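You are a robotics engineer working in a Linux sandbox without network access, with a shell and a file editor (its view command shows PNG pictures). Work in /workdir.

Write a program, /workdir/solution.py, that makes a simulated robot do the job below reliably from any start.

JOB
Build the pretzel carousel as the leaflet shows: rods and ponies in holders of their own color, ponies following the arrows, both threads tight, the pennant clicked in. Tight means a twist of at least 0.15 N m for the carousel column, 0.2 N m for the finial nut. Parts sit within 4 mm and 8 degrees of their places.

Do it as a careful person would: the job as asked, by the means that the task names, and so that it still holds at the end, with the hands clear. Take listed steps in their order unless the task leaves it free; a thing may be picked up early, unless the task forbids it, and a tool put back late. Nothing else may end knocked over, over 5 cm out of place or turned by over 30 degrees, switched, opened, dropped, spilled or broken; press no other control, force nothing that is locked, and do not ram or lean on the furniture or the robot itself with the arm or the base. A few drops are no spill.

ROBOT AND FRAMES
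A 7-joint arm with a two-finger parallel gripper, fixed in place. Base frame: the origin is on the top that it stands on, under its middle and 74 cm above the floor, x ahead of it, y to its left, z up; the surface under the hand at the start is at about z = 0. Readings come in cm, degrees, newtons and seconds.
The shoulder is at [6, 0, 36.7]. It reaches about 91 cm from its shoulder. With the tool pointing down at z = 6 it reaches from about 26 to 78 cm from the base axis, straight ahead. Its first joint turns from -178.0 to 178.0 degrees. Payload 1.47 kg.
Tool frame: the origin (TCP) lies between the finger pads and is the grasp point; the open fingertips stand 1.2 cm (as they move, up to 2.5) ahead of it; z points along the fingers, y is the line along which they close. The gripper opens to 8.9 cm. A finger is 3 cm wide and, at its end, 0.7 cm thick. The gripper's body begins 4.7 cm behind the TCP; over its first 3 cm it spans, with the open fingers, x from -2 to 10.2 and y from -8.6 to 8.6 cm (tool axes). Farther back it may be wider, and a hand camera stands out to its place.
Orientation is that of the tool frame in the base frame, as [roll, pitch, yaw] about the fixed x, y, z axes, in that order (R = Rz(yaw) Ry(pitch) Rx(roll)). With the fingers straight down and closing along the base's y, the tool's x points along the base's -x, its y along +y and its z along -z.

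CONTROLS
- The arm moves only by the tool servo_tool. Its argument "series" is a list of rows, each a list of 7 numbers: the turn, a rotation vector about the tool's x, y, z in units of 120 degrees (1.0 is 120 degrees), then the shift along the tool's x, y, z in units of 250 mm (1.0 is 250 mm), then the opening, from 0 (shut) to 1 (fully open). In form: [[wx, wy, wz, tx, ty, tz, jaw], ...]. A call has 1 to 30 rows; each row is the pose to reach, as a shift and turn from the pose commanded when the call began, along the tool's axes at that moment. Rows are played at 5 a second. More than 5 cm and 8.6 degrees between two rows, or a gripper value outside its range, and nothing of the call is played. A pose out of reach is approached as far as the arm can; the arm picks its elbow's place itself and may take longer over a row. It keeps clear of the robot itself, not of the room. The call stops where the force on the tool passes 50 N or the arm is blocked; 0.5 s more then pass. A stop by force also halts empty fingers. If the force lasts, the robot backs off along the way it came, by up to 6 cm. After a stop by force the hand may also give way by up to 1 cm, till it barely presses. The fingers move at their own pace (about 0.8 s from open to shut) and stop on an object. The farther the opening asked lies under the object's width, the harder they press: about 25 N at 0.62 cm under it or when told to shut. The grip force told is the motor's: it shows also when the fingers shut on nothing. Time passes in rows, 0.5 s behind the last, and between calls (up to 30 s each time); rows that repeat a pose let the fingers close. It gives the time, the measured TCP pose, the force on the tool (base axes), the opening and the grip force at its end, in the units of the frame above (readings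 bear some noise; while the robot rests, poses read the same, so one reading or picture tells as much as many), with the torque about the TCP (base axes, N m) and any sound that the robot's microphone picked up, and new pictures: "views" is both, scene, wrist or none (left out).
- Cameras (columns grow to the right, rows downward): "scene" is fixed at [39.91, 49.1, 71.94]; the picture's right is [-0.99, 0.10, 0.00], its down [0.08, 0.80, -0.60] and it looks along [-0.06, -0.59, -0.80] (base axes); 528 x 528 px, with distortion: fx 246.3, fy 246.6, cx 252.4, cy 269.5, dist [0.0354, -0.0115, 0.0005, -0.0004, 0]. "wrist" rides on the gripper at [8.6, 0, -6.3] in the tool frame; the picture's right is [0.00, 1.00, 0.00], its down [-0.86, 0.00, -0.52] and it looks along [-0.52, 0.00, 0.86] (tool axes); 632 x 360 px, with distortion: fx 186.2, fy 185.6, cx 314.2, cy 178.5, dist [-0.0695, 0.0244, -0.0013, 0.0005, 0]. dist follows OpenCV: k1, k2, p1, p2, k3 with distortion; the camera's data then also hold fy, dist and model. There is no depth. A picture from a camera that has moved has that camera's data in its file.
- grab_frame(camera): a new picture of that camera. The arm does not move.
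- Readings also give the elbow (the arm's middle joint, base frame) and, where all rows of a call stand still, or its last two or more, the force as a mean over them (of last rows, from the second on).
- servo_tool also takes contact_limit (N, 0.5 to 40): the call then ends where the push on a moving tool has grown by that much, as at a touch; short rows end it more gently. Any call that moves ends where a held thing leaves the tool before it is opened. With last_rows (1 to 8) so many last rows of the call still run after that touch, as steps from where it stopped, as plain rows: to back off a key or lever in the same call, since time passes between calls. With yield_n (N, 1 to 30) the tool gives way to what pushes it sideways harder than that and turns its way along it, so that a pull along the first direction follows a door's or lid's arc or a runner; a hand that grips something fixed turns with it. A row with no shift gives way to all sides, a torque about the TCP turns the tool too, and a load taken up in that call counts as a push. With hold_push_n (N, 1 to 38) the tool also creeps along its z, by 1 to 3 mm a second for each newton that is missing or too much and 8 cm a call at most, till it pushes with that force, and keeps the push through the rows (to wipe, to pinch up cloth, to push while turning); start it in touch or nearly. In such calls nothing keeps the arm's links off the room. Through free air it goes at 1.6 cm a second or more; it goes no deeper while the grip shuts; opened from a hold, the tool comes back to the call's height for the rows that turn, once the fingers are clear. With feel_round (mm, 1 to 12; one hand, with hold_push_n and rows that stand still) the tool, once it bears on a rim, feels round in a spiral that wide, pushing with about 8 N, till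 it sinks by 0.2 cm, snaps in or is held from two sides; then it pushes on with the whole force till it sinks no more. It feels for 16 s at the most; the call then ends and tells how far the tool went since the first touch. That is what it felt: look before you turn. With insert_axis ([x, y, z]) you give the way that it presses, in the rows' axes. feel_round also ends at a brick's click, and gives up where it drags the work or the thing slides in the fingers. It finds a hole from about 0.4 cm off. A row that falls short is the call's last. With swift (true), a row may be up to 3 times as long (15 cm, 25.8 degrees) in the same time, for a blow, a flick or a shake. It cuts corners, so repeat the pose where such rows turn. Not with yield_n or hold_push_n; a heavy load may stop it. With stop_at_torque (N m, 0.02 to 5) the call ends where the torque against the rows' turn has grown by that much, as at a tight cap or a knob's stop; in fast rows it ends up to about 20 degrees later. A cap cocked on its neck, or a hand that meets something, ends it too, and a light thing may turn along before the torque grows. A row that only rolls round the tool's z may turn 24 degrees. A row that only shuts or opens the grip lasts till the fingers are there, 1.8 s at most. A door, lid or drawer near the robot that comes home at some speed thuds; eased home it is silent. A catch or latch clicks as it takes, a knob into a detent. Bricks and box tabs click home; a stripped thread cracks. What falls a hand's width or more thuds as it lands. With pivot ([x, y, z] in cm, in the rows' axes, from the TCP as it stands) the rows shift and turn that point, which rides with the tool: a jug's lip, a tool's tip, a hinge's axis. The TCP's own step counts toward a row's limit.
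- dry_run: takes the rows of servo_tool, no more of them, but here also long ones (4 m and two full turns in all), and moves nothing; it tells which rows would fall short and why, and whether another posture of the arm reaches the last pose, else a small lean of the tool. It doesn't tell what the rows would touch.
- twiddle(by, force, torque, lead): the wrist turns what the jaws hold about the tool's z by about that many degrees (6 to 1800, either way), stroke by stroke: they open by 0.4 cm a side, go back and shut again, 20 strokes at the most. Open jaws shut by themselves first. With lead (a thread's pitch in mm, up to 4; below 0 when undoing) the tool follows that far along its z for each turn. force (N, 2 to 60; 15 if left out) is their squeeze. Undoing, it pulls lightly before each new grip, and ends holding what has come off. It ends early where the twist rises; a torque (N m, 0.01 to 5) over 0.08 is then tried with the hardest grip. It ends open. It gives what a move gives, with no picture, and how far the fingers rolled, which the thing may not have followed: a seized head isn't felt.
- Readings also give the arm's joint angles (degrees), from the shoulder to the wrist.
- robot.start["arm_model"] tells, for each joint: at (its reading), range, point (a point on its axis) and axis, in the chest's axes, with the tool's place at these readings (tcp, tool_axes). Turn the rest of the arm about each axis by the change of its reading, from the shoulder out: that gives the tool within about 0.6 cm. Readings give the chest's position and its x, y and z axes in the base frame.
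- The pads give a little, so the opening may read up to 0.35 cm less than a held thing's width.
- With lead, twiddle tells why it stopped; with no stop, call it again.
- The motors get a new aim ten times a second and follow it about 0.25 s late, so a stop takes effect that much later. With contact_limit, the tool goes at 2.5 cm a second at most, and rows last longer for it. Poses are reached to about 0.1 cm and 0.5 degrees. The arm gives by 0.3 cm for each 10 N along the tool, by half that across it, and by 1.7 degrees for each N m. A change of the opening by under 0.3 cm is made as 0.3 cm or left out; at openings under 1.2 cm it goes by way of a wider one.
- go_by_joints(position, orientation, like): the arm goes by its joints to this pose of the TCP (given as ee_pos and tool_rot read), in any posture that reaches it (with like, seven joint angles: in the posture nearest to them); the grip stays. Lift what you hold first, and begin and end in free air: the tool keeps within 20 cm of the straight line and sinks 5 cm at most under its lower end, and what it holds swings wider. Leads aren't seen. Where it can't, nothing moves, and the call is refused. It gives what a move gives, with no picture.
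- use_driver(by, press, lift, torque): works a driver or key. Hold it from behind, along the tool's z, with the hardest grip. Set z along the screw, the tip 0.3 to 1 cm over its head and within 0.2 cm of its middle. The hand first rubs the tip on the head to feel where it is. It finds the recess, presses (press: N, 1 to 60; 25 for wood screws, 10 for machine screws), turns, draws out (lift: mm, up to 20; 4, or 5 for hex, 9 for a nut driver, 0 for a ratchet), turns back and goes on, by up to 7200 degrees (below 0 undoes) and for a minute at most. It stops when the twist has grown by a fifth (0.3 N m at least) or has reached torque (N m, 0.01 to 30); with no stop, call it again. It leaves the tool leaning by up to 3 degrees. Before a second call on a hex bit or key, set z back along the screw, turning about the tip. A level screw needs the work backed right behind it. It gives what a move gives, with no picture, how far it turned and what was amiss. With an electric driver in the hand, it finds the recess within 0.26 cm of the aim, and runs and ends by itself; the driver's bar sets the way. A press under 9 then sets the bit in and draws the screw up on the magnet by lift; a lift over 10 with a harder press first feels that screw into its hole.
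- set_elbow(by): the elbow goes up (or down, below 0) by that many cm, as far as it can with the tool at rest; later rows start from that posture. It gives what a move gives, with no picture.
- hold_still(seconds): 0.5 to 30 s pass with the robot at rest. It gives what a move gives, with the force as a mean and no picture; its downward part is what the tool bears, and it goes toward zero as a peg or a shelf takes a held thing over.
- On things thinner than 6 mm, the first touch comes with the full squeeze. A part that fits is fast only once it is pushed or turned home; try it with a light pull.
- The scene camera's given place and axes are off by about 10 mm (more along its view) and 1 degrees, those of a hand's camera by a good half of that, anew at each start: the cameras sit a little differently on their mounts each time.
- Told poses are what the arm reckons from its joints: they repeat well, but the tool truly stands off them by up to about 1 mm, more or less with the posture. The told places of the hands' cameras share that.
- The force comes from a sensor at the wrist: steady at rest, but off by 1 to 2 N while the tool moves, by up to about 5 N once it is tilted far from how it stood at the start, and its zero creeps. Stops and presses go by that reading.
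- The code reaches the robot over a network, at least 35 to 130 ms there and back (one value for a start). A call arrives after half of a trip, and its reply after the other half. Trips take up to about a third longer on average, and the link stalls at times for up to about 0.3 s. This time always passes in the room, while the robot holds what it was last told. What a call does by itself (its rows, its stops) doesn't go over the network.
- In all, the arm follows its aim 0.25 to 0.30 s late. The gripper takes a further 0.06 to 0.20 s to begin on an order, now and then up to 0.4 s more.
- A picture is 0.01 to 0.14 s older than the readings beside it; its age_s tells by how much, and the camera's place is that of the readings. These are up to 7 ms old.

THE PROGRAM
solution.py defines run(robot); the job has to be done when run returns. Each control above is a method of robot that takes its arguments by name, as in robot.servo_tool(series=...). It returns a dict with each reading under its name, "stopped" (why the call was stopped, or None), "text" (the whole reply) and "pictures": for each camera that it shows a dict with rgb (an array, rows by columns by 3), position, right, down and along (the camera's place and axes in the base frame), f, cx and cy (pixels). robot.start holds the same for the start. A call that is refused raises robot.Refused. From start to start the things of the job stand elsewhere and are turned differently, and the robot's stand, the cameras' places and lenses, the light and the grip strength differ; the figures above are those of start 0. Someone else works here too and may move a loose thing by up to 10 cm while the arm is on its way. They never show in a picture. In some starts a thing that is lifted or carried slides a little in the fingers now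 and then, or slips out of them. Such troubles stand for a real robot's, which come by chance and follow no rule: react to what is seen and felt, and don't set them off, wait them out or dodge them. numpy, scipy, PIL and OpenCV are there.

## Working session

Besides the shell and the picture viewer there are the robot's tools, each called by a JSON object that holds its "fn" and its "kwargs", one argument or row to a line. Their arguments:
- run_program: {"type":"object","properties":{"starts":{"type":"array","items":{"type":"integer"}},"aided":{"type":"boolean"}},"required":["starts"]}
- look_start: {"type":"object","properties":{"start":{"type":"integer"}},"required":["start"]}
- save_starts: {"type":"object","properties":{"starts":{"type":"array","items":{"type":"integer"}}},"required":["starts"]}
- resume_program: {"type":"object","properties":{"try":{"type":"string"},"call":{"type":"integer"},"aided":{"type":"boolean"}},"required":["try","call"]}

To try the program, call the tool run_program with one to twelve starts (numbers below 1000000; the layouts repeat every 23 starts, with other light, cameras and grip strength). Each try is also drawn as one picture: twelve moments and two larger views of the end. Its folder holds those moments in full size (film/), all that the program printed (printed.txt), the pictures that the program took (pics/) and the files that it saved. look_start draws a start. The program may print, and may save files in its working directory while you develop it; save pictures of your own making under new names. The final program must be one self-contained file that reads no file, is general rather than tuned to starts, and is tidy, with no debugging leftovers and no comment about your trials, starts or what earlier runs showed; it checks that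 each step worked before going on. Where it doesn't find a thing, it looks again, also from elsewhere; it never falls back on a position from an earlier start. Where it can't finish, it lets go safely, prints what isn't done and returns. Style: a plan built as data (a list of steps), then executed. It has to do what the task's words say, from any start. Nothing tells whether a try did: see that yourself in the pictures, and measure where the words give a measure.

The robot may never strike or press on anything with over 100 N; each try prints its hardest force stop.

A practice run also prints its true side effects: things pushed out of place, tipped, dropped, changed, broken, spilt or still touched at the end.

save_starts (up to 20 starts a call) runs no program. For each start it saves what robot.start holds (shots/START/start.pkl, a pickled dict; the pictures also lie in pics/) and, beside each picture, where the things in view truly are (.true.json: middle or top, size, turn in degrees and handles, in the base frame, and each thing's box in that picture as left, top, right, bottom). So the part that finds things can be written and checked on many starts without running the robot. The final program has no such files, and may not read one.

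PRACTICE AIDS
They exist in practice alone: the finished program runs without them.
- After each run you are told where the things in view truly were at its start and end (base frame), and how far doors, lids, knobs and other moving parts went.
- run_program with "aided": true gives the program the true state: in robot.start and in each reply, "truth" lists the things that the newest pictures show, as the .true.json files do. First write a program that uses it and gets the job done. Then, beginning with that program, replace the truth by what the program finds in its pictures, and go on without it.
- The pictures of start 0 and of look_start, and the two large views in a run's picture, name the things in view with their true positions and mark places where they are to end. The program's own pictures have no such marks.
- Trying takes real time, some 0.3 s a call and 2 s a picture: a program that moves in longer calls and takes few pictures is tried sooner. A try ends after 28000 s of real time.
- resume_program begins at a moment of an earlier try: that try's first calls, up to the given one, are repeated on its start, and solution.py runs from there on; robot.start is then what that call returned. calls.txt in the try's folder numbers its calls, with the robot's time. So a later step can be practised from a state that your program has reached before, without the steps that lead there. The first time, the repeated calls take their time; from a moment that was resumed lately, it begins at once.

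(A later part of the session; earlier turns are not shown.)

```bash
cd /workdir && cat src/q_job.py
```

```text
# ---------------------------------------------------------------- the job

THREAD_PITCH = 1.35
TRIES = 12

# For each thread: how far it goes down (cm), the twist at which spinning ends, the one asked for and the one aimed at.
Thread = collections.namedtuple("Thread", "travel snug tight firm")
THREADS = {COLUMN: Thread(0.5, 0.12, 0.15, 0.21), NUT: Thread(0.85, 0.25, 0.2, 0.25)}


class Job:
    """Carries out the plan step by step, checks each step and mends what it can."""

    def __init__(self, robot):
        self.arm, self.kit, self.motion = Arm(robot), Kit(), Motion(robot.start)
        self.scene = Scene(Table([View(picture) for picture in robot.start["pictures"].values()]))
        self.eyes, self.planner = Eyes(Mover(self.arm, self.motion, self.scene)), Planner(self.motion, self.scene)
        self.hands, self.plan = Hands(self.eyes, self.planner), []

    def prepare(self):
        """Looks the kit over and makes the plan."""
        self.eyes.study(self.kit, self.eyes.take_stock(self.kit))
        self.plan = make_plan(self.kit, self.motion.kin.shoulder)

    def find_again(self, thing):
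        """Looks for a thing anew; its steps are then open again."""
        thing = thing.root() if thing.fast else thing
        steps = [step for step in self.plan if step.thing is thing]
        for step in steps:
            step.done = False
        self.eyes.locate(thing, [step.seat for step in steps])

    def confirm(self, thing, views=()):
        """Makes sure that a thing sits where it was put; where that isn't plain at a glance, it is looked for."""
        seat = thing.seat
        with in_thought([thing]):
            plain = self.eyes.sees(thing, views or [self.eyes.look()], LEANING, least=0.55)
        if not plain:
            self.find_again(thing)
        if thing.seat is not seat:
            raise Trouble(f"the {thing} doesn't sit right")

    def enclose(self, thing, grips):
        self.hands.set_aside()
        move = self.planner.hold(thing, grips, near=self.arm.joints)
        if not move:
            raise NoWay(f"the {thing} can't be reached")
        self.hands.enclose(thing, move.grip, move.stances[0])

    def make_room_round(self, base, _):
        """Shifts the bare base where the hand can't get all round it."""
        if base.guests:
            return
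        if base.held:
            self.hands.set_aside()
        caution, self.motion.caution = self.motion.caution, 1.3 * self.motion.caution
        site = self.planner.better_site(base, [step for step in self.plan if step.seat])
        self.motion.caution = caution
        if site:
            self.hands.let_go(base, site, self.hands.bring(base, site))
            self.eyes.track(base, [self.eyes.look()])

    def seat(self, thing, seat):
        if thing.seat is not seat:
            self.hands.let_go(thing, seat, self.hands.bring(thing, seat))
        self.confirm(thing)

    def look_over(self, base, _):
        """Makes sure from all sides that no rod or pony has been knocked."""
        sides = heading(base.T[:3, 3] - self.motion.kin.shoulder) + np.array([-135, -45, 45, 135])
        views = [view for side in sides for view in self.eyes.views_of(base.T[:3, 3] + 6 * UP, 28, side, 5)]
        self.eyes.track(base, views or [self.eyes.look()])
        for thing in self.kit.rods + self.kit.ponies:
            self.confirm(thing, views)

    def screw_on(self, thing, seat):
        thread, grips = THREADS[thing.shape], thing.shape.rests["upright"].grips
        if thing.seat is seat:
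            self.enclose(thing, suited(grips, seat))
        else:
            thing.settle(seat, self.hands.bring(thing, seat))
        slid = self.hands.height_over(thing.T @ self.hands.grip.pose)
        if slid > 0.3:
            self.arm.set_jaws(self.hands.grip.opening)
            self.arm.slide(shifted(self.arm.T, -slid * UP), 0.2, contact_limit=TOUCH)
        start, roll = self.arm.T, self.arm.joints[6]
        if not any(self.arm.call("twiddle", by=1800, torque=thread.snug, lead=THREAD_PITCH)["stopped"] for _ in range(5)):
            raise Trouble(f"the thread of the {thing} doesn't take", thing)
        drift = (self.arm.T - start)[:3, 3] * (1, 1, 0)
        seat.host.local, thing.local = shifted(seat.host.T, drift), shifted(seat.pose, -thread.travel * UP)
        self.hands.way_back, thing.fast = [p + drift for p in self.hands.way_back], True
        self.arm.set_jaws(self.hands.grip.opening)
        widest = max(grip.width for grip in grips)
        if self.hands.grip.width < widest:
            self.hands.withdraw()
            self.enclose(thing, [grip for grip in grips if grip.width == widest])
        else:
            self.arm.roll(roll - self.arm.joints[6])
        felt = self.hands.wrench(thing, thread.firm)
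        self.hands.withdraw()
        if felt < thread.tight + 0.01:
            raise Trouble(f"the {thing} took a twist of only {felt:.2f} N m")

    def click_in(self, thing, seat):
        def clicked():
            return self.arm.clicks > 0

        if thing.seat is not seat:
            self.arm.clicks = 0
            turn = self.hands.bring(thing, seat)
            self.hands.press(12, 0.6, clicked)
            self.hands.let_go(thing, seat, turn)
        if not clicked():
            self.enclose(thing, PENNANT_PUSHES)
            self.hands.press(38, 1.5, clicked)
            self.hands.withdraw()
        thing.fast = clicked()
        if not thing.fast:
            self.confirm(thing)
            raise Trouble(f"the {thing} didn't click")

    def recover(self, trouble):
        """Gets the hand free and finds again what has gone astray."""
        lost = self.hands.back_out() or trouble.thing
        if lost and not lost.held and lost.host and not self.eyes.sees(lost.root(), [self.eyes.look()], NEARLY_KNOWN):
            self.find_again(lost.root())
        if lost:
            self.find_again(lost)

    def carry_out(self, step):
        self.motion.caution = 0.5 if step.put_off else 1.0
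        getattr(self, step.skill)(step.thing, step.seat)
        step.done, self.planner.failed = True, []
        print("done:", step)

    def next_step(self):
        """The step to try next; None when all are done, or when a stage can't be finished."""
        left = [step for step in self.plan if not step.done]
        ready = [step for step in left if step.stage == left[0].stage and step.tries < TRIES]
        return min(ready, key=lambda step: (not step.thing.held, step.put_off), default=None)

    def execute(self):
        while step := self.next_step():
            try:
                self.carry_out(step)
            except Trouble as trouble:
                print(f"{step}: {trouble}")
                step.tries += 1
                step.put_off += isinstance(trouble, NoWay)
                try:
                    self.recover(trouble)
                except Trouble as further:
                    print(f"{step}: {further}")
                    step.tries += 1
                    step.put_off += 1

    def stand_down(self):
        """Leaves the hand empty and clear; where no place can be planned, the load is set down right below."""
        with contextlib.suppress(Trouble):
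            if not self.hands.back_out():
                self.hands.set_aside()
        with contextlib.suppress(Trouble):
            if self.arm.guests and self.hands.holds():
                self.hands.way_back = [self.arm.T[:3, 3]]
                self.hands.release_below()
            self.hands.withdraw()
            self.hands.mover.retreat()


def run(robot):
    try:
        job = Job(robot)
        job.prepare()
    except Trouble as trouble:
        print(f"not done: the whole job, because {trouble}")
        return
    job.execute()
    job.stand_down()
    for step in job.plan:
        if not step.done:
            print("not done:", step)
```

```bash
cd /workdir && cat src/n_hands.py src/k_mover.py
```

```text
# ---------------------------------------------------------------- taking and putting

TOUCH = 3.0
BUMP = 7.0
NUDGES = [(0, 0, 0), (0.13, 0, 0), (-0.13, 0, 0), (0, 0.13, 0), (0, -0.13, 0), (0.24, 0, 0), (-0.24, 0, 0)]


class Hands:
    """Takes things and puts them in their seats, by sight and by touch."""

    def __init__(self, eyes, planner):
        self.eyes, self.planner, self.mover, self.arm = eyes, planner, eyes.mover, eyes.arm
        self.grip, self.misses, self.last_aim, self.way_back = Grip(np.eye(4), 0, 0), 0, np.eye(4), []

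    def checked(self, goal):
        """The goal, provided it is near enough to the one that was planned for."""
        if norm((goal - self.last_aim)[:3, 3]) > 1.2 or turn_between(goal, self.last_aim) > 9:
            raise Trouble("things don't stand as planned")
        return goal

    def come_down(self, stance, aim):
        """Follows a stance's path down to its gate, toward the tool pose that aim() makes out; gives that pose."""
        tool, gate, clear = stance.path
        self.last_aim = tool
        if not self.mover.go(clear, stance.posture):
            raise NoWay("there is no free way")
        lift, out = (gate - tool)[:3, 3], (clear - gate)[:3, 3]
        self.way_back = [clear[:3, 3]]
        for offset in (lift + out * np.clip((3.5 - lift[2]) / norm(out), 0, 1), lift):
            goal = self.checked(aim())
            self.arm.slide(shifted(goal, offset), contact_limit=BUMP)
            if norm((self.arm.T - shifted(goal, offset))[:3, 3]) > 1.2:
                raise Trouble("something is in the way")
        self.way_back.insert(0, goal[:3, 3] + lift)
        return goal

    def withdraw(self):
        """Goes back the way the hand came; where the arm is in its own way, with the elbow set anew."""
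        while self.way_back:
            goal = frame(self.way_back.pop(0), self.arm.asked[:3, :3])
            for rise in (6, -12, None):
                if self.arm.slide(goal, 1.2) or self.arm.reading["stopped"] or not rise:
                    break
                with contextlib.suppress(Trouble):
                    self.arm.call("set_elbow", self.arm.asked, by=rise)

    def enclose(self, thing, grip, stance):
        """Brings the open fingers round a thing."""
        def aim():
            self.eyes.track(thing, [self.eyes.look()])
            return thing.T @ grip.pose

        self.arm.set_jaws(grip.opening)
        goal = self.come_down(stance, aim)
        if not self.arm.slide(goal, 0.4, contact_limit=TOUCH + 1) and norm((self.arm.T - goal)[:3, 3]) > 0.25 + grip.brush:
            raise Trouble(f"the fingers don't get round the {thing}", thing)
        self.grip = grip

    def holds(self):
        return abs(self.arm.width - self.grip.width) < 0.45 and self.arm.reading["gripper_force"] > 3

    def shut(self, thing):
        self.arm.set_jaws(self.grip.width - thing.shape.squeeze)
        if not self.holds():
            raise Missing(thing)

    def take(self, thing, grip, stance):
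        self.enclose(thing, grip, stance)
        unloaded = self.arm.force[2]
        self.shut(thing)
        gripped = self.arm.T
        if thing.host and thing.host.shape is TRAY:
            self.arm.slide(frame(self.way_back[0], self.arm.asked[:3, :3]), 1.2)
            if unloaded - self.arm.force[2] > 1.15:
                self.arm.slide(gripped, 0.4, contact_limit=BUMP)
                raise Trouble(f"the {thing} is stuck in the {thing.host}", thing)
        off = untwist(inv(gripped) @ thing.T @ grip.pose) * (1, 0, 1, 0, 1, 0)
        thing.put(twist(off) @ inv(grip.pose) @ flat(0, 0, grip.swivel), self.arm, thing.rest)
        self.misses = 0
        self.withdraw()
        self.check_hold(thing)

    def check_hold(self, thing):
        if not self.holds():
            raise Missing(thing)

    def height_over(self, goal):
        return (self.arm.T - goal)[2, 3]

    def touch_down(self, thing, goal, depth):
        """Goes down till the held thing bears; tells whether that is near the goal."""
        for push, pace in ((TOUCH, 0.1 if thing.shape is PONY else 0.25), (TOUCH + 1, 0.1)):
            if self.arm.slide(shifted(goal, -UP), pace, contact_limit=push):
                raise Trouble(f"nothing bears the {thing}")
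            self.check_hold(thing)
            if self.height_over(goal) < depth / 2:
                return True
        return False

    def poke_round(self, thing, aim, seat):
        """Lifts the held thing off the rim and tries places close by; tells whether it went in."""
        for nudge in NUDGES:
            self.arm.slide(shifted(self.arm.asked, 0.5 * UP))
            target = shifted(self.checked(aim()), seat_pose(seat)[:3, :3] @ nudge)
            self.arm.slide(shifted(target, max(self.height_over(target), seat.depth + 0.3) * UP), contact_limit=BUMP)
            if self.touch_down(thing, target, seat.depth):
                return True
        return False

    def feel_round(self, thing, aim, seat):
        """Rubs the held thing round on the rim; tells whether it went in, though it may have slid in the fingers."""
        goal = aim()
        for _ in range(3):
            self.arm.play([np.zeros(6)] * 3, hold_push_n=5, feel_round=4, insert_axis=(-self.arm.T[2, :3]).tolist())
            self.check_hold(thing)
            if self.height_over(goal) < (1.8 if thing.shape in SLIM and self.arm.reading["stopped"] else seat.depth / 2):
                return True
        return False

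    def lower(self, thing, seat, stance):
        """Lets the held thing down till it bears in the seat; gives its turn there."""
        turn = min(seat.turns, key=lambda turn: turn_between(seat_pose(seat, turn) @ inv(thing.local), stance.path[0]))

        def goal():
            return seat_pose(seat, turn) @ inv(thing.local)

        def aim():
            self.check_hold(thing)
            views = [self.eyes.look()]
            self.eyes.track_in_hand(thing, views)
            if seat.host and seat.host.shape in CARRIERS:
                self.eyes.track(seat.host, views, seat_pose(seat)[:3, 3])
            return shifted(goal(), self.eyes.hole_offset(seat, views))

        if seat.host and thing.shape in (GUIDE, CANOPY):
            self.eyes.track(seat.host, self.eyes.views_of(seat.host.T[:3, 3], 38, lean=0))
        self.come_down(stance, aim)
        if not self.touch_down(thing, goal(), seat.depth) and self.height_over(aim()) > (seat.depth / 2 if seat.host else 2.5):
            search = self.poke_round if thing.shape is PONY else self.feel_round
            if not (seat.host and search(thing, aim, seat)):
                raise Trouble(f"the {thing} doesn't go in", seat.host)
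        return turn

    def let_go(self, thing, seat, turn):
        thing.settle(seat, turn)
        self.arm.set_jaws(self.grip.opening)
        self.withdraw()

    def lay_down(self, thing):
        """Lays the held thing on the bare table, however it is held."""
        if not self.mover.go_to_any(self.planner.lay_downs(thing, self.mover.riders(), self.arm.joints)):
            raise NoWay(f"there is no place for the {thing}")
        self.last_aim, self.way_back = self.arm.T, [self.arm.T[:3, 3] + 2 * UP]
        self.release_below()

    def release_below(self):
        """Goes straight down till the hand or its load bears, lets go there and withdraws."""
        self.arm.slide(shifted(self.arm.T, -self.arm.T[2, 3] * UP), 0.4, contact_limit=TOUCH)
        self.arm.set_jaws(self.grip.opening)
        for thing in self.arm.guests[:]:
            thing.lay(thing.T)
        self.withdraw()

    def plan_put_down(self, thing, seat):
        return self.planner.put_down(thing, self.grip._replace(pose=inv(thing.local)), seat, self.arm.joints, self.misses)

    def bring(self, thing, seat):
        """Takes a thing to its seat, by way of other places where it needs a new grip. Ends with it still held."""
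        self.set_aside(keep=thing)
        for _ in range(5):
            if thing.held:
                move = self.plan_put_down(thing, seat)
            else:
                move = self.planner.next_move(thing, seat, self.arm.joints) or self.planner.snatch(thing, self.arm.joints)
                if not move:
                    break
                self.take(thing, move.grip, move.stances[0])
            if move and move.seat is seat:
                return self.lower(thing, seat, move.stances[-1])
            self.put_away(thing, move)
        raise NoWay(f"no grip serves for the {thing}", None if thing.host else thing)

    def put_away(self, thing, move):
        """Puts the held thing into the move's seat, or on the table where there is none; there it is looked at anew."""
        if move and move.seat:
            self.let_go(thing, move.seat, self.lower(thing, move.seat, move.stances[-1]))
        else:
            self.lay_down(thing)
        if not thing.host:
            self.eyes.locate(thing, [])

    def set_aside(self, keep=None):
        """Frees the hand of what it holds."""
        for thing in [thing for thing in self.arm.guests if thing is not keep]:
            self.put_away(thing, self.plan_put_down(thing, None))

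    def back_out(self):
        """Breaks off what the hand was at; gives the thing that has left it, if one has."""
        dropped = None if self.holds() else next(iter(self.arm.guests), None)
        if self.arm.asked_width < self.grip.width and (dropped or not self.arm.guests):
            self.arm.set_jaws(self.grip.opening)
        if not dropped:
            self.planner.failed.append(self.last_aim)
            self.misses += 1
        self.withdraw()
        return dropped

    def press(self, force, most, done=lambda: False):
        """Pushes straight down, bit by bit, till done, or till the force or the longest way is reached."""
        start, zero = self.arm.T, self.arm.force[2]
        step = np.r_[-0.1 * start[2, :3], np.zeros(3)]
        for _ in range(25):
            if done() or self.arm.force[2] - zero > force or (start - self.arm.T)[2, 3] > most:
                break
            self.arm.play([step, step])

    def wrench(self, thing, enough):
        """Turns the enclosed thing clockwise about its axis till the twist is enough; gives the twist that was felt."""
        def twist_now():
            lever = (self.arm.T - thing.T)[:3, 3] / 100
            return self.arm.reading["torque"][2] + np.cross(lever, self.arm.force)[2]

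        zero, felt = twist_now(), [0.0, 0.0]
        self.shut(thing)
        axis, start = frame(thing.T[:3, 3]), shifted(self.arm.T, -0.1 * UP)
        for angle in range(3, 37, 3):
            self.arm.slide(axis @ flat(0, 0, -angle) @ inv(axis) @ start, turn=1.6)
            felt.append(twist_now() - zero)
            if sorted(felt)[-2] > enough:
                break
        self.arm.set_jaws(self.grip.opening)
        self.arm.slide(shifted(start, 0.1 * UP))
        return sorted(felt)[-2]


# ---------------------------------------------------------------- travel

CRUISE = 15.0


def lowest(T, balls):
    return (apply(T, balls[:, :3])[:, 2] - balls[:, 3]).min()


class Mover:
    """Takes the hand and its load through free air, over all loose things where it can."""

    def __init__(self, arm, motion, scene):
        self.arm, self.motion, self.scene = arm, motion, scene

    def riders(self):
        loads = [moved_balls(load.local, load.shape.balls) for load in self.arm.guests]
        return np.concatenate([hand_balls(round(self.arm.width, 1))] + loads)

    def fits(self, posture):
        return self.motion.spare(posture, padded(self.riders(), TRAVEL_MARGIN), self.scene.obstacles()) > 0.3

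    def stops(self, goal, posture):
        """The postures to pass before the given one, or None where there is no way."""
        here, riders, blocks = self.arm.joints, self.riders(), self.scene.obstacles()
        floor = box(-200, 200, -200, 200, -1, min(CRUISE, lowest(self.arm.T, riders), lowest(goal, riders)) - TRAVEL_MARGIN)
        route = self.motion.route(here, posture, riders, blocks + floor) or self.motion.route(here, posture, riders, blocks)
        return route and [q for a, b in zip([here] + route, route) for q in self.motion.legs(a, b)][:-1]

    def go(self, goal, posture):
        """Tells whether there was a way. Where the arm takes another posture than planned, the rest is planned anew."""
        for _ in range(4):
            stops = self.stops(goal, posture)
            if stops is None:
                break
            if all(self.swing(q) for q in stops):
                self.swing(posture, goal)
                return True
        return False

    def go_to_any(self, places):
        """Goes to the first of the places (tool pose, posture) that is free and has a way; tells whether one had."""
        return any(self.go(*place) for place in itertools.islice((place for place in places if self.fits(place[1])), 4))

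    def retreat(self):
        """Raises the hand well clear, as far as the arm readily can."""
        poses = [shifted(self.arm.T, z * UP) for z in range(2, 15, 2)]
        self.go_to_any(list(zip(poses, self.motion.along(self.arm.joints, poses)))[::-1])

    def swing(self, posture, goal=None, halvings=3):
        """Goes to a posture by the joints, in two halves where the robot refuses; tells whether it took that posture."""
        try:
            self.arm.swing(self.motion.kin.forward(posture)[0] if goal is None else goal, posture)
        except Trouble:
            if not halvings:
                raise
            self.swing((self.arm.joints + posture) / 2, None, halvings - 1)
            self.swing(posture, goal, halvings - 1)
        if self.arm.reading["stopped"]:
            raise Trouble(f"the arm was stopped on its way: {self.arm.reading['stopped']}")
        return np.abs(self.arm.joints - posture).max() < 35
```

```bash
cd /workdir && cat src/i_motion.py src/j_arm.py; cat dev.py devrun.py sol_dev.py sol_peek.py; ls runs | tail -30; ls runs/046_start1025
```

```text
# ---------------------------------------------------------------- postures and routes

BRANCHES = [(0, 0), (30, 0), (-30, 0), (60, 0), (-60, 0), (85, 0), (-85, 0), (30, 1), (-30, 1), (60, 1), (-60, 1)]
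LEAST_SLACK = np.array([8, 8, 8, 3.5, 10, 12, 12])
WRIST_BEND = 145.0
ROLLED_ELBOW_BEND = 174.0
FOLD_MARGIN = 1.8
ARM_MARGIN = 2.5
TRAVEL_MARGIN = 2.2


def padded(balls, margin):
    return balls + (0, 0, 0, margin)


def hand_balls(width, load=np.zeros((0, 4))):
    return np.r_[finger_balls(width), palm_balls(width), load]


class Motion:
    """Finds postures and routes that keep the arm, and the balls that ride on its tool, off given blocks.
    All margins are scaled by 'caution'."""

    def __init__(self, start):
        self.kin, self.caution = Kinematics(start), 1.0
        self.kin.limits[5, 1] = min(self.kin.limits[5, 1], WRIST_BEND)

    def fold(self, Q):
        """How far the forearm and the wrist are from meeting the upper arm."""
        P, upper, outer = arm_centres(self.kin.links(Q)), ARM_LINKS == 1, ARM_LINKS >= 4
        apart = ARM_BALLS[upper, 3:] + ARM_BALLS[outer, 3] + np.where(ARM_LINKS[outer] == 4, 1.3, 4.3)
        return (np.linalg.norm(P[:, upper, None] - P[:, None, outer], axis=3) - apart).min(axis=(1, 2))

    def within_limits(self, Q):
        """With the forearm rolled, its bulge lets the elbow bend less."""
        return ((self.kin.slack(Q) > LEAST_SLACK * self.caution).all(axis=-1) & (self.fold(Q) > FOLD_MARGIN * self.caution)
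                & ((Q[..., 4] < 25) | (Q[..., 3] < ROLLED_ELBOW_BEND)))

    def strain(self, Q):
        """Cost of postures: near a limit or a singularity the arm is apt to swing its elbow."""
        tight = np.maximum(0, 1 - np.c_[self.kin.slack(Q) / LEAST_SLACK, self.fold(Q) / FOLD_MARGIN] / 3).sum(axis=-1)
        return (2.5 * tight + np.abs(Q[..., 2]) / 45 + 1.2 * (np.abs(Q[..., 4]) > 100)
                + 1.5 * np.maximum(0, 1 - np.abs(Q[..., 5]) / 20) + 2 * np.maximum(0, 1 - Q[..., 3] / 40))

    def postures(self, goals):
        """For each goal, its postures as (strain, joints), the easiest first."""
        found = [[] for _ in goals]
        for roll, flip in BRANCHES if len(goals) else ():
            Q, ok = self.kin.solve(goals, roll, flip)
            strain = self.strain(Q)
            for k in np.flatnonzero(ok & self.within_limits(Q)):
                found[k].append((strain[k], Q[k]))
        return [sorted(options, key=first) for options in found]

    def spare(self, q, riders, blocks):
        """Room to spare in one posture; below 0 something is too near."""
        links = self.kin.links(q[None])[0]
        arm = np.c_[arm_centres(links), ARM_BALLS[:, 3]]
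        riders = moved_balls(links[6] @ self.kin.tool, riders)
        trunk, outer = arm[ARM_LINKS <= 2], np.r_[arm[ARM_LINKS == 5], riders[::3]]
        own = (np.linalg.norm(trunk[:, None, :3] - outer[:, :3], axis=2) - trunk[:, 3:] - outer[:, 3]).min()
        own = min(own - 1.0, self.fold(q[None])[0] - 0.5)
        return min(blocks.gap(padded(arm[ARM_LINKS > 0], ARM_MARGIN * max(self.caution, 0.8))), blocks.gap(riders), own)

    def swing(self, a, b):
        """Postures on the way from a to b, close enough to miss nothing between them."""
        n = math.ceil(np.abs(b - a) @ (0.8, 0.8, 0.5, 0.6, 0.35, 0.35, 0.15) / 1.5) + 1
        return np.linspace(a, b, n + 1)

    def route(self, a, b, riders, blocks):
        """Postures to pass on the way from a to b, b included; None where there is no way."""
        riders = padded(riders, TRAVEL_MARGIN - 0.4)
        floors = {0: min(0, self.spare(a, riders, blocks) - 0.2), 1: min(0, self.spare(b, riders, blocks) - 0.2)}
        nodes = np.array([a, b] + self.vias(a, b, riders, blocks))
        cost = np.linalg.norm((nodes[:, None] - nodes) * (1, 1, 0.6, 0.8, 0.6, 0.6, 0.4), axis=2) + 25
        free = set()
        for _ in range(150):
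            _, before = dijkstra(cost, indices=1, return_predecessors=True)
            if before[0] < 0:
                return None
            path = [0]
            while path[-1] != 1:
                path.append(before[path[-1]])
            for i, j in zip(path, path[1:]):
                if (i, j) not in free:
                    Q = self.swing(nodes[i], nodes[j])
                    floor = np.linspace(floors.get(i, 0), floors.get(j, 0), len(Q))
                    order = np.random.default_rng(0).permutation(len(Q))
                    if any(self.spare(Q[k], riders, blocks) < floor[k] for k in order):
                        cost[i, j] = cost[j, i] = np.inf
                        break
                    free.add((i, j))
            else:
                return list(nodes[path[1:]])
        return None

    def vias(self, a, b, riders, blocks):
        """Free postures that a route may use: both ends raised or drawn in, and some scattered between them."""
        seeds, goals = [], []
        for q in (a, b, (a + b) / 2):
            T = self.kin.forward(q)[0]
            out = (T[:3, 3] - self.kin.shoulder) * (1, 1, 0)
            for rise, pull in itertools.product((6, 13, 22, 32), (0, 0.6)):
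                seeds.append(q)
                goals.append(shifted(T, rise * UP + pull * (42 / norm(out) - 1) * out))
        Q, ok = self.kin.refine(seeds, np.array(goals), 25)
        Q = Q[ok]
        if len(Q):
            rng = np.random.default_rng(1)
            mixes = np.where(rng.random((60, 7)) < 0.5, Q[rng.integers(len(Q), size=60)], Q[rng.integers(len(Q), size=60)])
            Q = np.r_[Q, mixes + rng.normal(0, 12, (60, 7))]
        return [q for q in Q[(self.kin.slack(Q) > 3).all(axis=1)] if self.spare(q, riders, blocks) > 0.3]

    def legs(self, a, b):
        """The swing from a to b, cut into legs over which the tool stays near a straight line."""
        P = self.kin.forward(np.linspace(a, b, 9))[:, :3, 3]
        astray = np.linalg.norm(P - np.linspace(P[0], P[-1], 9), axis=1).max()
        if astray < 14 and P[:, 2].min() > min(P[0, 2], P[-1, 2]) - 3:
            return [b]
        return self.legs(a, (a + b) / 2) + self.legs((a + b) / 2, b)

    def along(self, q, poses):
        """Postures that follow poses from q, as far as the arm can without a jump."""
        Q, ok = self.kin.refine(np.tile(q, (len(poses), 1)), np.array(poses), 25)
        ok &= self.within_limits(Q) & (np.abs(np.diff(np.r_[[q], Q], axis=0)).max(axis=1) < 14)
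        return Q[:np.argmin(np.r_[ok, False])]


# ---------------------------------------------------------------- the arm

class Arm:
    """The robot's controls in terms of frames, with the latest readings. It is the host of what it holds."""

    def __init__(self, robot):
        self.robot, self.reading, self.guests, self.clicks, self.arrived = robot, robot.start, [], 0, True
        self.asked, self.asked_width = self.T, min(robot.start["gripper_width"], FULL_OPENING)

    @property
    def T(self):
        return frame(self.reading["ee_pos"], Rotation.from_euler("xyz", self.reading["tool_rot"], degrees=True).as_matrix())

    @property
    def joints(self):
        return np.array(self.reading["joint angles"], float)

    @property
    def width(self):
        return self.reading["gripper_width"]

    @property
    def force(self):
        return np.array(self.reading["contact_force"], float)

    def call(self, control, asked=None, **arguments):
        """Uses a control; 'asked' is the pose that it leaves commanded, where that is known."""
        try:
            self.reading = getattr(self.robot, control)(**arguments)
        except self.robot.Refused as refusal:
            raise Trouble(f"{control} was refused: {refusal}") from refusal
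        there = asked is not None and norm((asked - self.T)[:3, 3]) < 0.4 and turn_between(asked, self.T) < 2
        self.arrived = there and not self.reading["stopped"]
        self.asked = asked if self.arrived else self.T
        self.clicks += any(line.startswith("heard") and ("snap" in line or "click" in line)
                           for line in self.reading["text"].splitlines())
        return self.reading

    def play(self, rows, **options):
        """Plays rows of a shift (cm) and a turn (degrees) in the tool's frame; tells whether it got to their end."""
        series = [[*map(float, np.r_[row[3:] / 120, row[:3] / 25]), self.asked_width / FULL_OPENING] for row in rows]
        self.call("servo_tool", self.asked @ twist(rows[-1]), series=series, views="none", **options)
        return self.arrived

    def slide(self, goal, step=3.0, turn=6.0, **options):
        """Moves the tool straight to the goal; tells whether it got there without a stop."""
        for _ in range(6):
            way = untwist(inv(self.asked) @ goal)
            n = max(1, math.ceil(norm(way[:3]) / step), math.ceil(norm(way[3:]) / turn))
            rows = [way * k / n for k in range(1, min(n, 29) + 1)]
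            if not self.play(rows + rows[-1:], **options):
                break
            if n <= 29:
                return True
        return False

    def roll(self, angle):
        """Turns the last joint by an angle, the long way round if need be."""
        self.play(np.linspace(np.zeros(6), (0, 0, 0, 0, 0, angle), 2 + int(abs(angle) / 13)))

    def set_jaws(self, width):
        self.asked_width = min(max(width, 0.0), FULL_OPENING)
        self.play([np.zeros(6)])

    def swing(self, goal, posture):
        self.call("go_by_joints", goal, position=goal[:3, 3].tolist(), like=posture.tolist(),
                  orientation=Rotation.from_matrix(goal[:3, :3]).as_euler("xyz", degrees=True).tolist())

    def picture(self, camera="wrist"):
        return self.robot.grab_frame(camera=camera)["pictures"][camera]


# development wrapper: logs every call and keeps every picture
import sys; sys.path.insert(0,'/workdir')
import pickle, time, numpy as np
SKIP=('time','ee_pos','tool_rot','contact_force','torque','gripper_width','gripper_force','joint angles','elbow','chest position','chest axes',"joints allow a turn about the tool's z of",'stops so far','mean force','hardest press of base, trunk or arm so far')
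def P(*a):
    with open('log.txt','a') as f: print(*a,file=f)
class Spy:
    def __init__(s,r): s.r=r; s.start=r.start; s.Refused=r.Refused; s.last=r.start; s.n=0; s.calls=0; s.truth=None
    def __getattr__(s,name):
        def f(**k):
            s.calls+=1
            try: l=getattr(s.r,name)(**k)
            except s.Refused as e: s.calls-=1; P(s.calls,name,'REFUSED',e,{a:np.round(b,1).tolist() for a,b in k.items() if a in('position','orientation','like')}); raise
            if name=='grab_frame':
                d=dict(l['pictures'][k['camera']]); d.update(ee_pos=s.last['ee_pos'],tool_rot=s.last['tool_rot'],w=s.last['gripper_width'],q=s.last['joint angles'],truth=l.get('truth'))
                s.truth=l.get('truth'); pickle.dump(d,open('p%03d.pkl'%s.n,'wb')); P(s.calls,'pic p%03d'%s.n); s.n+=1
                return l
            o={a:(np.round(b,2).tolist() if not isinstance(b,str) else b) for a,b in k.items() if a not in('series','views','position','orientation','like')}
            q=np.array(l['joint angles']); ex=''
            if 'like' in k: ex='dq %.0f'%np.abs(q-k['like']).max()
            elif 'series' in k: ex='n%d d%.2f dq3 %.0f'%(len(k['series']),25*np.linalg.norm(k['series'][-1][3:6]),q[2]-s.last['joint angles'][2])
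            P(s.calls,name[:5],o or '',ex,'t',l['time'],l['ee_pos'],l['tool_rot'],'F',l['contact_force'],'T',l['torque'],'w',l['gripper_width'],'q',[round(x) for x in q])
            t=[x for x in l['text'].split('\n') if x.split(':')[0] not in SKIP]
            if t: P('   ',[x.replace('the force on the tool changed by as much as was asked','TOUCH').split('; the commanded')[0] for x in t])
            s.last=l
            return l
        return f
# development: runs lib's job with logging of calls and fits
import sys; sys.path.insert(0,'/workdir')
import lib, dev, pickle, numpy as np, builtins, traceback, time, resource
from lib import *
SH={k:v for k,v in vars(lib).items() if isinstance(v,Shape)}
class Pk(pickle.Pickler):
    def persistent_id(s,o):
        if isinstance(o,Shape): return [k for k,v in SH.items() if v is o][0]
        if isinstance(o,dev.Spy): return 'robot'
def save(o,path): Pk(open(path,'wb')).dump(o)
def load(path,robot=None):
    class Up(pickle.Unpickler):
        def persistent_load(s,k): return robot if k=='robot' else SH[k]
    return Up(open(path,'rb')).load()
def room(t):
    x,y=t.half; far=-np.sign(inv(t.T)[1,3]); b=STAND+box(-x,x,far*y,far*(y+80),-10,TALLEST,t.T)
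    for s in(-1,1): b+=box(s*(x-2),s*(x+80),-200,200,-10,200,t.T)
    return b
def err(t,T,truth):
    c=[x for x in (truth or []) if x['name'].split()[-1]==t.name.split()[-1] and (not t.colour or t.colour in x['name'])]
    if not c: return ''
    b=t.shape.balls; mid=apply(T,((b[:,:3]-b[:,3:]).min(0)+(b[:,:3]+b[:,3:]).max(0))/2*(0,0,1)); x=min(c,key=lambda x:norm(mid-x['centre']))
    return '| at %s err %s tilt %s'%(x['centre'],np.round(mid-x['centre'],2),x['tilt'])
def main(robot,resume=None,drops=None,skip=()):
    pickle.dump(dict(robot.start),open('start.pkl','wb'))
    r=dev.Spy(robot); P=dev.P; t0=time.time()
    def pr(*a):
        P('##',*a,'[%.0fs]'%(time.time()-t0)); builtins.print(*a)
    lib.print=pr
    adj=lib.adjust
    def adjust(fits,views,*a,**k):
        B=[f.thing.T for f in fits]; out=adj(fits,views,*a,**k)
        if len(fits)==1 and getattr(r,'busy',0):
            f=fits[0]; t=f.thing; D=inv(f.about)@t.T@inv(B[0])@f.about; e=''
            c=[x for x in (r.truth or []) if x['name'].split()[-1]==t.name.split()[-1]]
            if c:
                mid=apply(t.T,(t.shape.balls[:,:3].min(0)+t.shape.balls[:,:3].max(0))/2*(0,0,1)); x=min(c,key=lambda x:norm(mid-x['centre']))
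                e='| err %s z0 %.1f/%.1f tilt %s'%(np.round(mid-x['centre'],2)[:2],t.T[2,3],x['foot_top_z'][0],x['tilt'])
                if t.shape in(BASE,GUIDE,PONY): e+=' dyaw %.1f'%wrap(yaw_of(t.T)-x['yaw'],60)
            P('   fit',t,'HELD' if t.held else '','n%d m%.2f'%(f.count,f.match),np.round(D[:3,3],2),np.round(Rotation.from_matrix(D[:3,:3]).as_rotvec(degrees=True),1),e)
        return out
    lib.adjust=adjust
    prep=Job.prepare
    def prepare(s):
        if resume:
            j=load(resume,r); s.__dict__.update(j.__dict__); s.arm.reading=robot.start; r.calls=int(resume.split('job')[-1].split('.')[0])
            s.scene.table.room=room(s.scene.table)
        else: prep(s)
        r.busy=1; r.job=s; pr('prepared')
    Job.prepare=prepare
    co=Job.carry_out
    def carry_out(s,step):
        save(s,'job%04d.pkl'%r.calls); return co(s,step)
    Job.carry_out=carry_out
    lik=Eyes.likeliest
    def likeliest(s,thing,views,seats,spot,reach):
        r.busy=0; save((s,thing,seats,spot,reach,[v.n for v in views]),'loc%04d.pkl'%r.calls); out=lik(s,thing,views,seats,spot,reach); r.busy=1
        P('   locate',thing,len(views),'conv %.2f'%out[0],'tilt %.0f'%np.degrees(np.arccos(np.clip(out[1][2,2],-1,1))),err(thing,out[1],r.truth)); return out
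    Eyes.likeliest=likeliest
    if drops:
        rng=np.random.default_rng(int(abs(robot.start['pictures']['scene']['position'][0])*1000)); wd=Hands.withdraw; sw=Mover.swing; cd=Hands.come_down; plan={}
        def let(a,t):
            plan[id(t)]=None; P('## DROP',t,np.round(t.T[:3,3],1)); w=a.asked_width; a.set_jaws(a.width+1.0); a.play([np.zeros(6)]*2); a.set_jaws(w)
        def mode(a):
            t=next(iter(a.guests),None)
            if t and id(t) not in plan: plan[id(t)]=rng.choice(['lift','way','down'],p=drops.get('p',(.3,.5,.2))) if rng.random()<drops.get(t.name,0) else None
            return t,plan.get(id(t))
        def withdraw(h):
            t,m=mode(h.arm)
            if m=='lift' and h.way_back: h.arm.slide(frame(h.arm.T[:3,3]+rng.uniform(.1,1)*(h.way_back[-1]-h.arm.T[:3,3]),h.arm.T[:3,:3]),1.2); let(h.arm,t)
            wd(h)
        def swing(m,posture,goal=None,halvings=3):
            t,k=mode(m.arm)
            if k=='way' and halvings==3 and (goal is not None or rng.random()<.5):
                plan[id(t)]=None; sw(m,m.arm.joints+rng.uniform(.1,1)*(posture-m.arm.joints)); let(m.arm,t); raise Trouble('the held thing left the tool')
            return sw(m,posture,goal,halvings)
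        def come_down(h,stance,aim):
            g=cd(h,stance,aim); t,m=mode(h.arm)
            if m=='down': h.arm.slide(frame(h.arm.T[:3,3]+rng.uniform(0,.8)*(h.way_back[-1]-h.arm.T[:3,3]),h.arm.T[:3,:3]),1.2); h.way_back.pop(0); let(h.arm,t); raise Trouble('the held thing left the tool')
            return g
        Hands.withdraw=withdraw; Mover.swing=swing; Hands.come_down=come_down
    if skip:
        mp=lib.make_plan; lib.make_plan=lambda *a:[s for s in mp(*a) if s.thing.name not in skip and s.skill not in skip]
    if resume: Job.__init__=lambda s,robot:None
    call=Arm.call
    def call2(s,control,asked=None,**k):
        out=call(s,control,asked,**k)
        if asked is not None and not out['stopped']: r.errs.append((control,len(k.get('series',[])),untwist(inv(asked)@s.T),(s.T-asked)[:3,3]))
        return out
    Arm.call=call2; r.errs=[]
    look=Eyes.look
    def look2(s):
        v=look(s); v.n=r.n-1
        rd=s.arm.reading; s.arm.reading={k:x for k,x in rd.items() if k not in('pictures','truth')}
        save(s,'s%03d.pkl'%(r.n-1)); s.arm.reading=rd; return v
    Eyes.look=look2
    try: lib.run(r)
    except Exception: P(traceback.format_exc()); raise
    finally: pickle.dump(r.errs,open('errs.pkl','wb')); P('## end real %.0fs cpu %.0fs mem %d'%(time.time()-t0,time.process_time(),resource.getrusage(0).ru_maxrss/1024))
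import sys; sys.path.insert(0,'/workdir')
import devrun
def run(robot): devrun.main(robot)
def run(robot):
    print(robot.start["text"][:900])
    for k in range(4):
        r = robot.servo_tool(series=[[0,0,0,0,0,0,0]], views="scene")
        print(r["time"], [(t["name"], t["centre"]) for t in r.get("truth", []) if "column" in t["name"]], [l for l in r["text"].splitlines() if "heard" in l])
042_start251
042_start252
043_start243
043_start245
043_start249
043_start251
044_start1012
044_start1013
044_start1014
044_start1015
044_start1016
044_start1017
044_start1018
044_start1019
044_start1020
044_start1021
044_start1022
044_start1023
045_start1013
046_start1024
046_start1025
046_start1026
046_start1027
046_start1028
046_start1029
046_start1030
046_start1031
046_start1032
046_start1033
046_start1034
calls.txt
film.png
printed.txt
solution.py
```

```bash
cd /workdir && cat runs/046_start1025/printed.txt | cut -c1-160; echo; cat runs/046_start1034/printed.txt | cut -c1-160; echo; cat runs/046_start1029/printed.txt | cut -c1-220; wc -l runs/046_start1034/calls.txt; sed -n 200,205p runs/046_start1034/calls.txt | cut -c1-300
```

```text
done: make room round the base
done: screw on the column
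done: seat the rod guide
done: seat the pink rod
done: seat the pink rod
done: seat the pink rod
done: seat the white rod
done: seat the white rod
done: seat the white rod
seat the blue pony: the blue pony is not where it was
seat the blue pony: no grip serves for the blue pony
done: seat the yellow pony
done: seat the purple pony
done: seat the blue pony
done: seat the yellow pony
done: seat the purple pony
seat the blue pony: no grip serves for the blue pony
seat the blue pony: no grip serves for the blue pony
seat the blue pony: no grip serves for the blue pony
seat the blue pony: no grip serves for the blue pony
seat the blue pony: no grip serves for the blue pony
seat the blue pony: no grip serves for the blue pony
seat the blue pony: no grip serves for the blue pony
seat the blue pony: no grip serves for the blue pony
seat the blue pony: no grip serves for the blue pony
seat the blue pony: no grip serves for the blue pony
not done: seat the blue pony
not done: look over the base
not done: seat the canopy
not done: screw on the finial nut
not done: click in the pennant

done: make room round the base
done: screw on the column
seat the rod guide: the rod guide is not where it was
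done: seat the rod guide
done: seat the white rod
done: seat the white rod
done: seat the white rod
done: seat the pink rod
done: seat the pink rod
done: seat the pink rod
seat the purple pony: there is no free way
seat the purple pony: there is no free way
seat the purple pony: there is no free way
seat the purple pony: there is no free way
seat the purple pony: things don't stand as planned
seat the purple pony: the purple pony doesn't go in
seat the purple pony: there is no free way
seat the purple pony: there is no free way
seat the purple pony: there is no free way
seat the purple pony: there is no free way
seat the purple pony: the purple pony doesn't go in
seat the purple pony: the arm was stopped on its way: the held thing left the tool; the commanded pose is now the measured one
seat the purple pony: the purple pony is not where it was
done: seat the purple pony
done: seat the yellow pony
done: seat the yellow pony
done: seat the blue pony
done: seat the blue pony
not done: seat the purple pony
not done: look over the base
not done: seat the canopy
not done: screw on the finial nut
not done: click in the pennant

done: make room round the base
done: screw on the column
seat the rod guide: the rod guide is not where it was
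done: seat the rod guide
done: seat the white rod
done: seat the white rod
done: seat the white rod
done: seat the pink rod
done: seat the pink rod
done: seat the pink rod
done: seat the purple pony
seat the purple pony: the purple pony is not where it was
seat the purple pony: the purple pony doesn't go in
done: make room round the base
done: seat the purple pony
seat the yellow pony: things don't stand as planned
done: seat the yellow pony
done: seat the yellow pony
done: seat the blue pony
seat the blue pony: something is in the way
seat the blue pony: the fingers don't get round the blue pony
seat the blue pony: the fingers don't get round the blue pony
seat the blue pony: the fingers don't get round the blue pony
seat the blue pony: things don't stand as planned
seat the blue pony: the blue pony doesn't go in
seat the blue pony: go_by_joints was refused: it found no way there; nothing moved
seat the blue pony: go_by_joints was refused: it found no way there; nothing moved
done: seat the blue pony
done: look over the base
seat the canopy: the canopy is not where it was
done: seat the canopy
done: screw on the finial nut
done: click in the pennant
953 runs/046_start1034/calls.txt
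200 474.3 s servo_tool
201 474.4 s grab_frame
202 475.7 s servo_tool
203 477.9 s servo_tool
204 479.7 s servo_tool
205 481.2 s servo_tool
```

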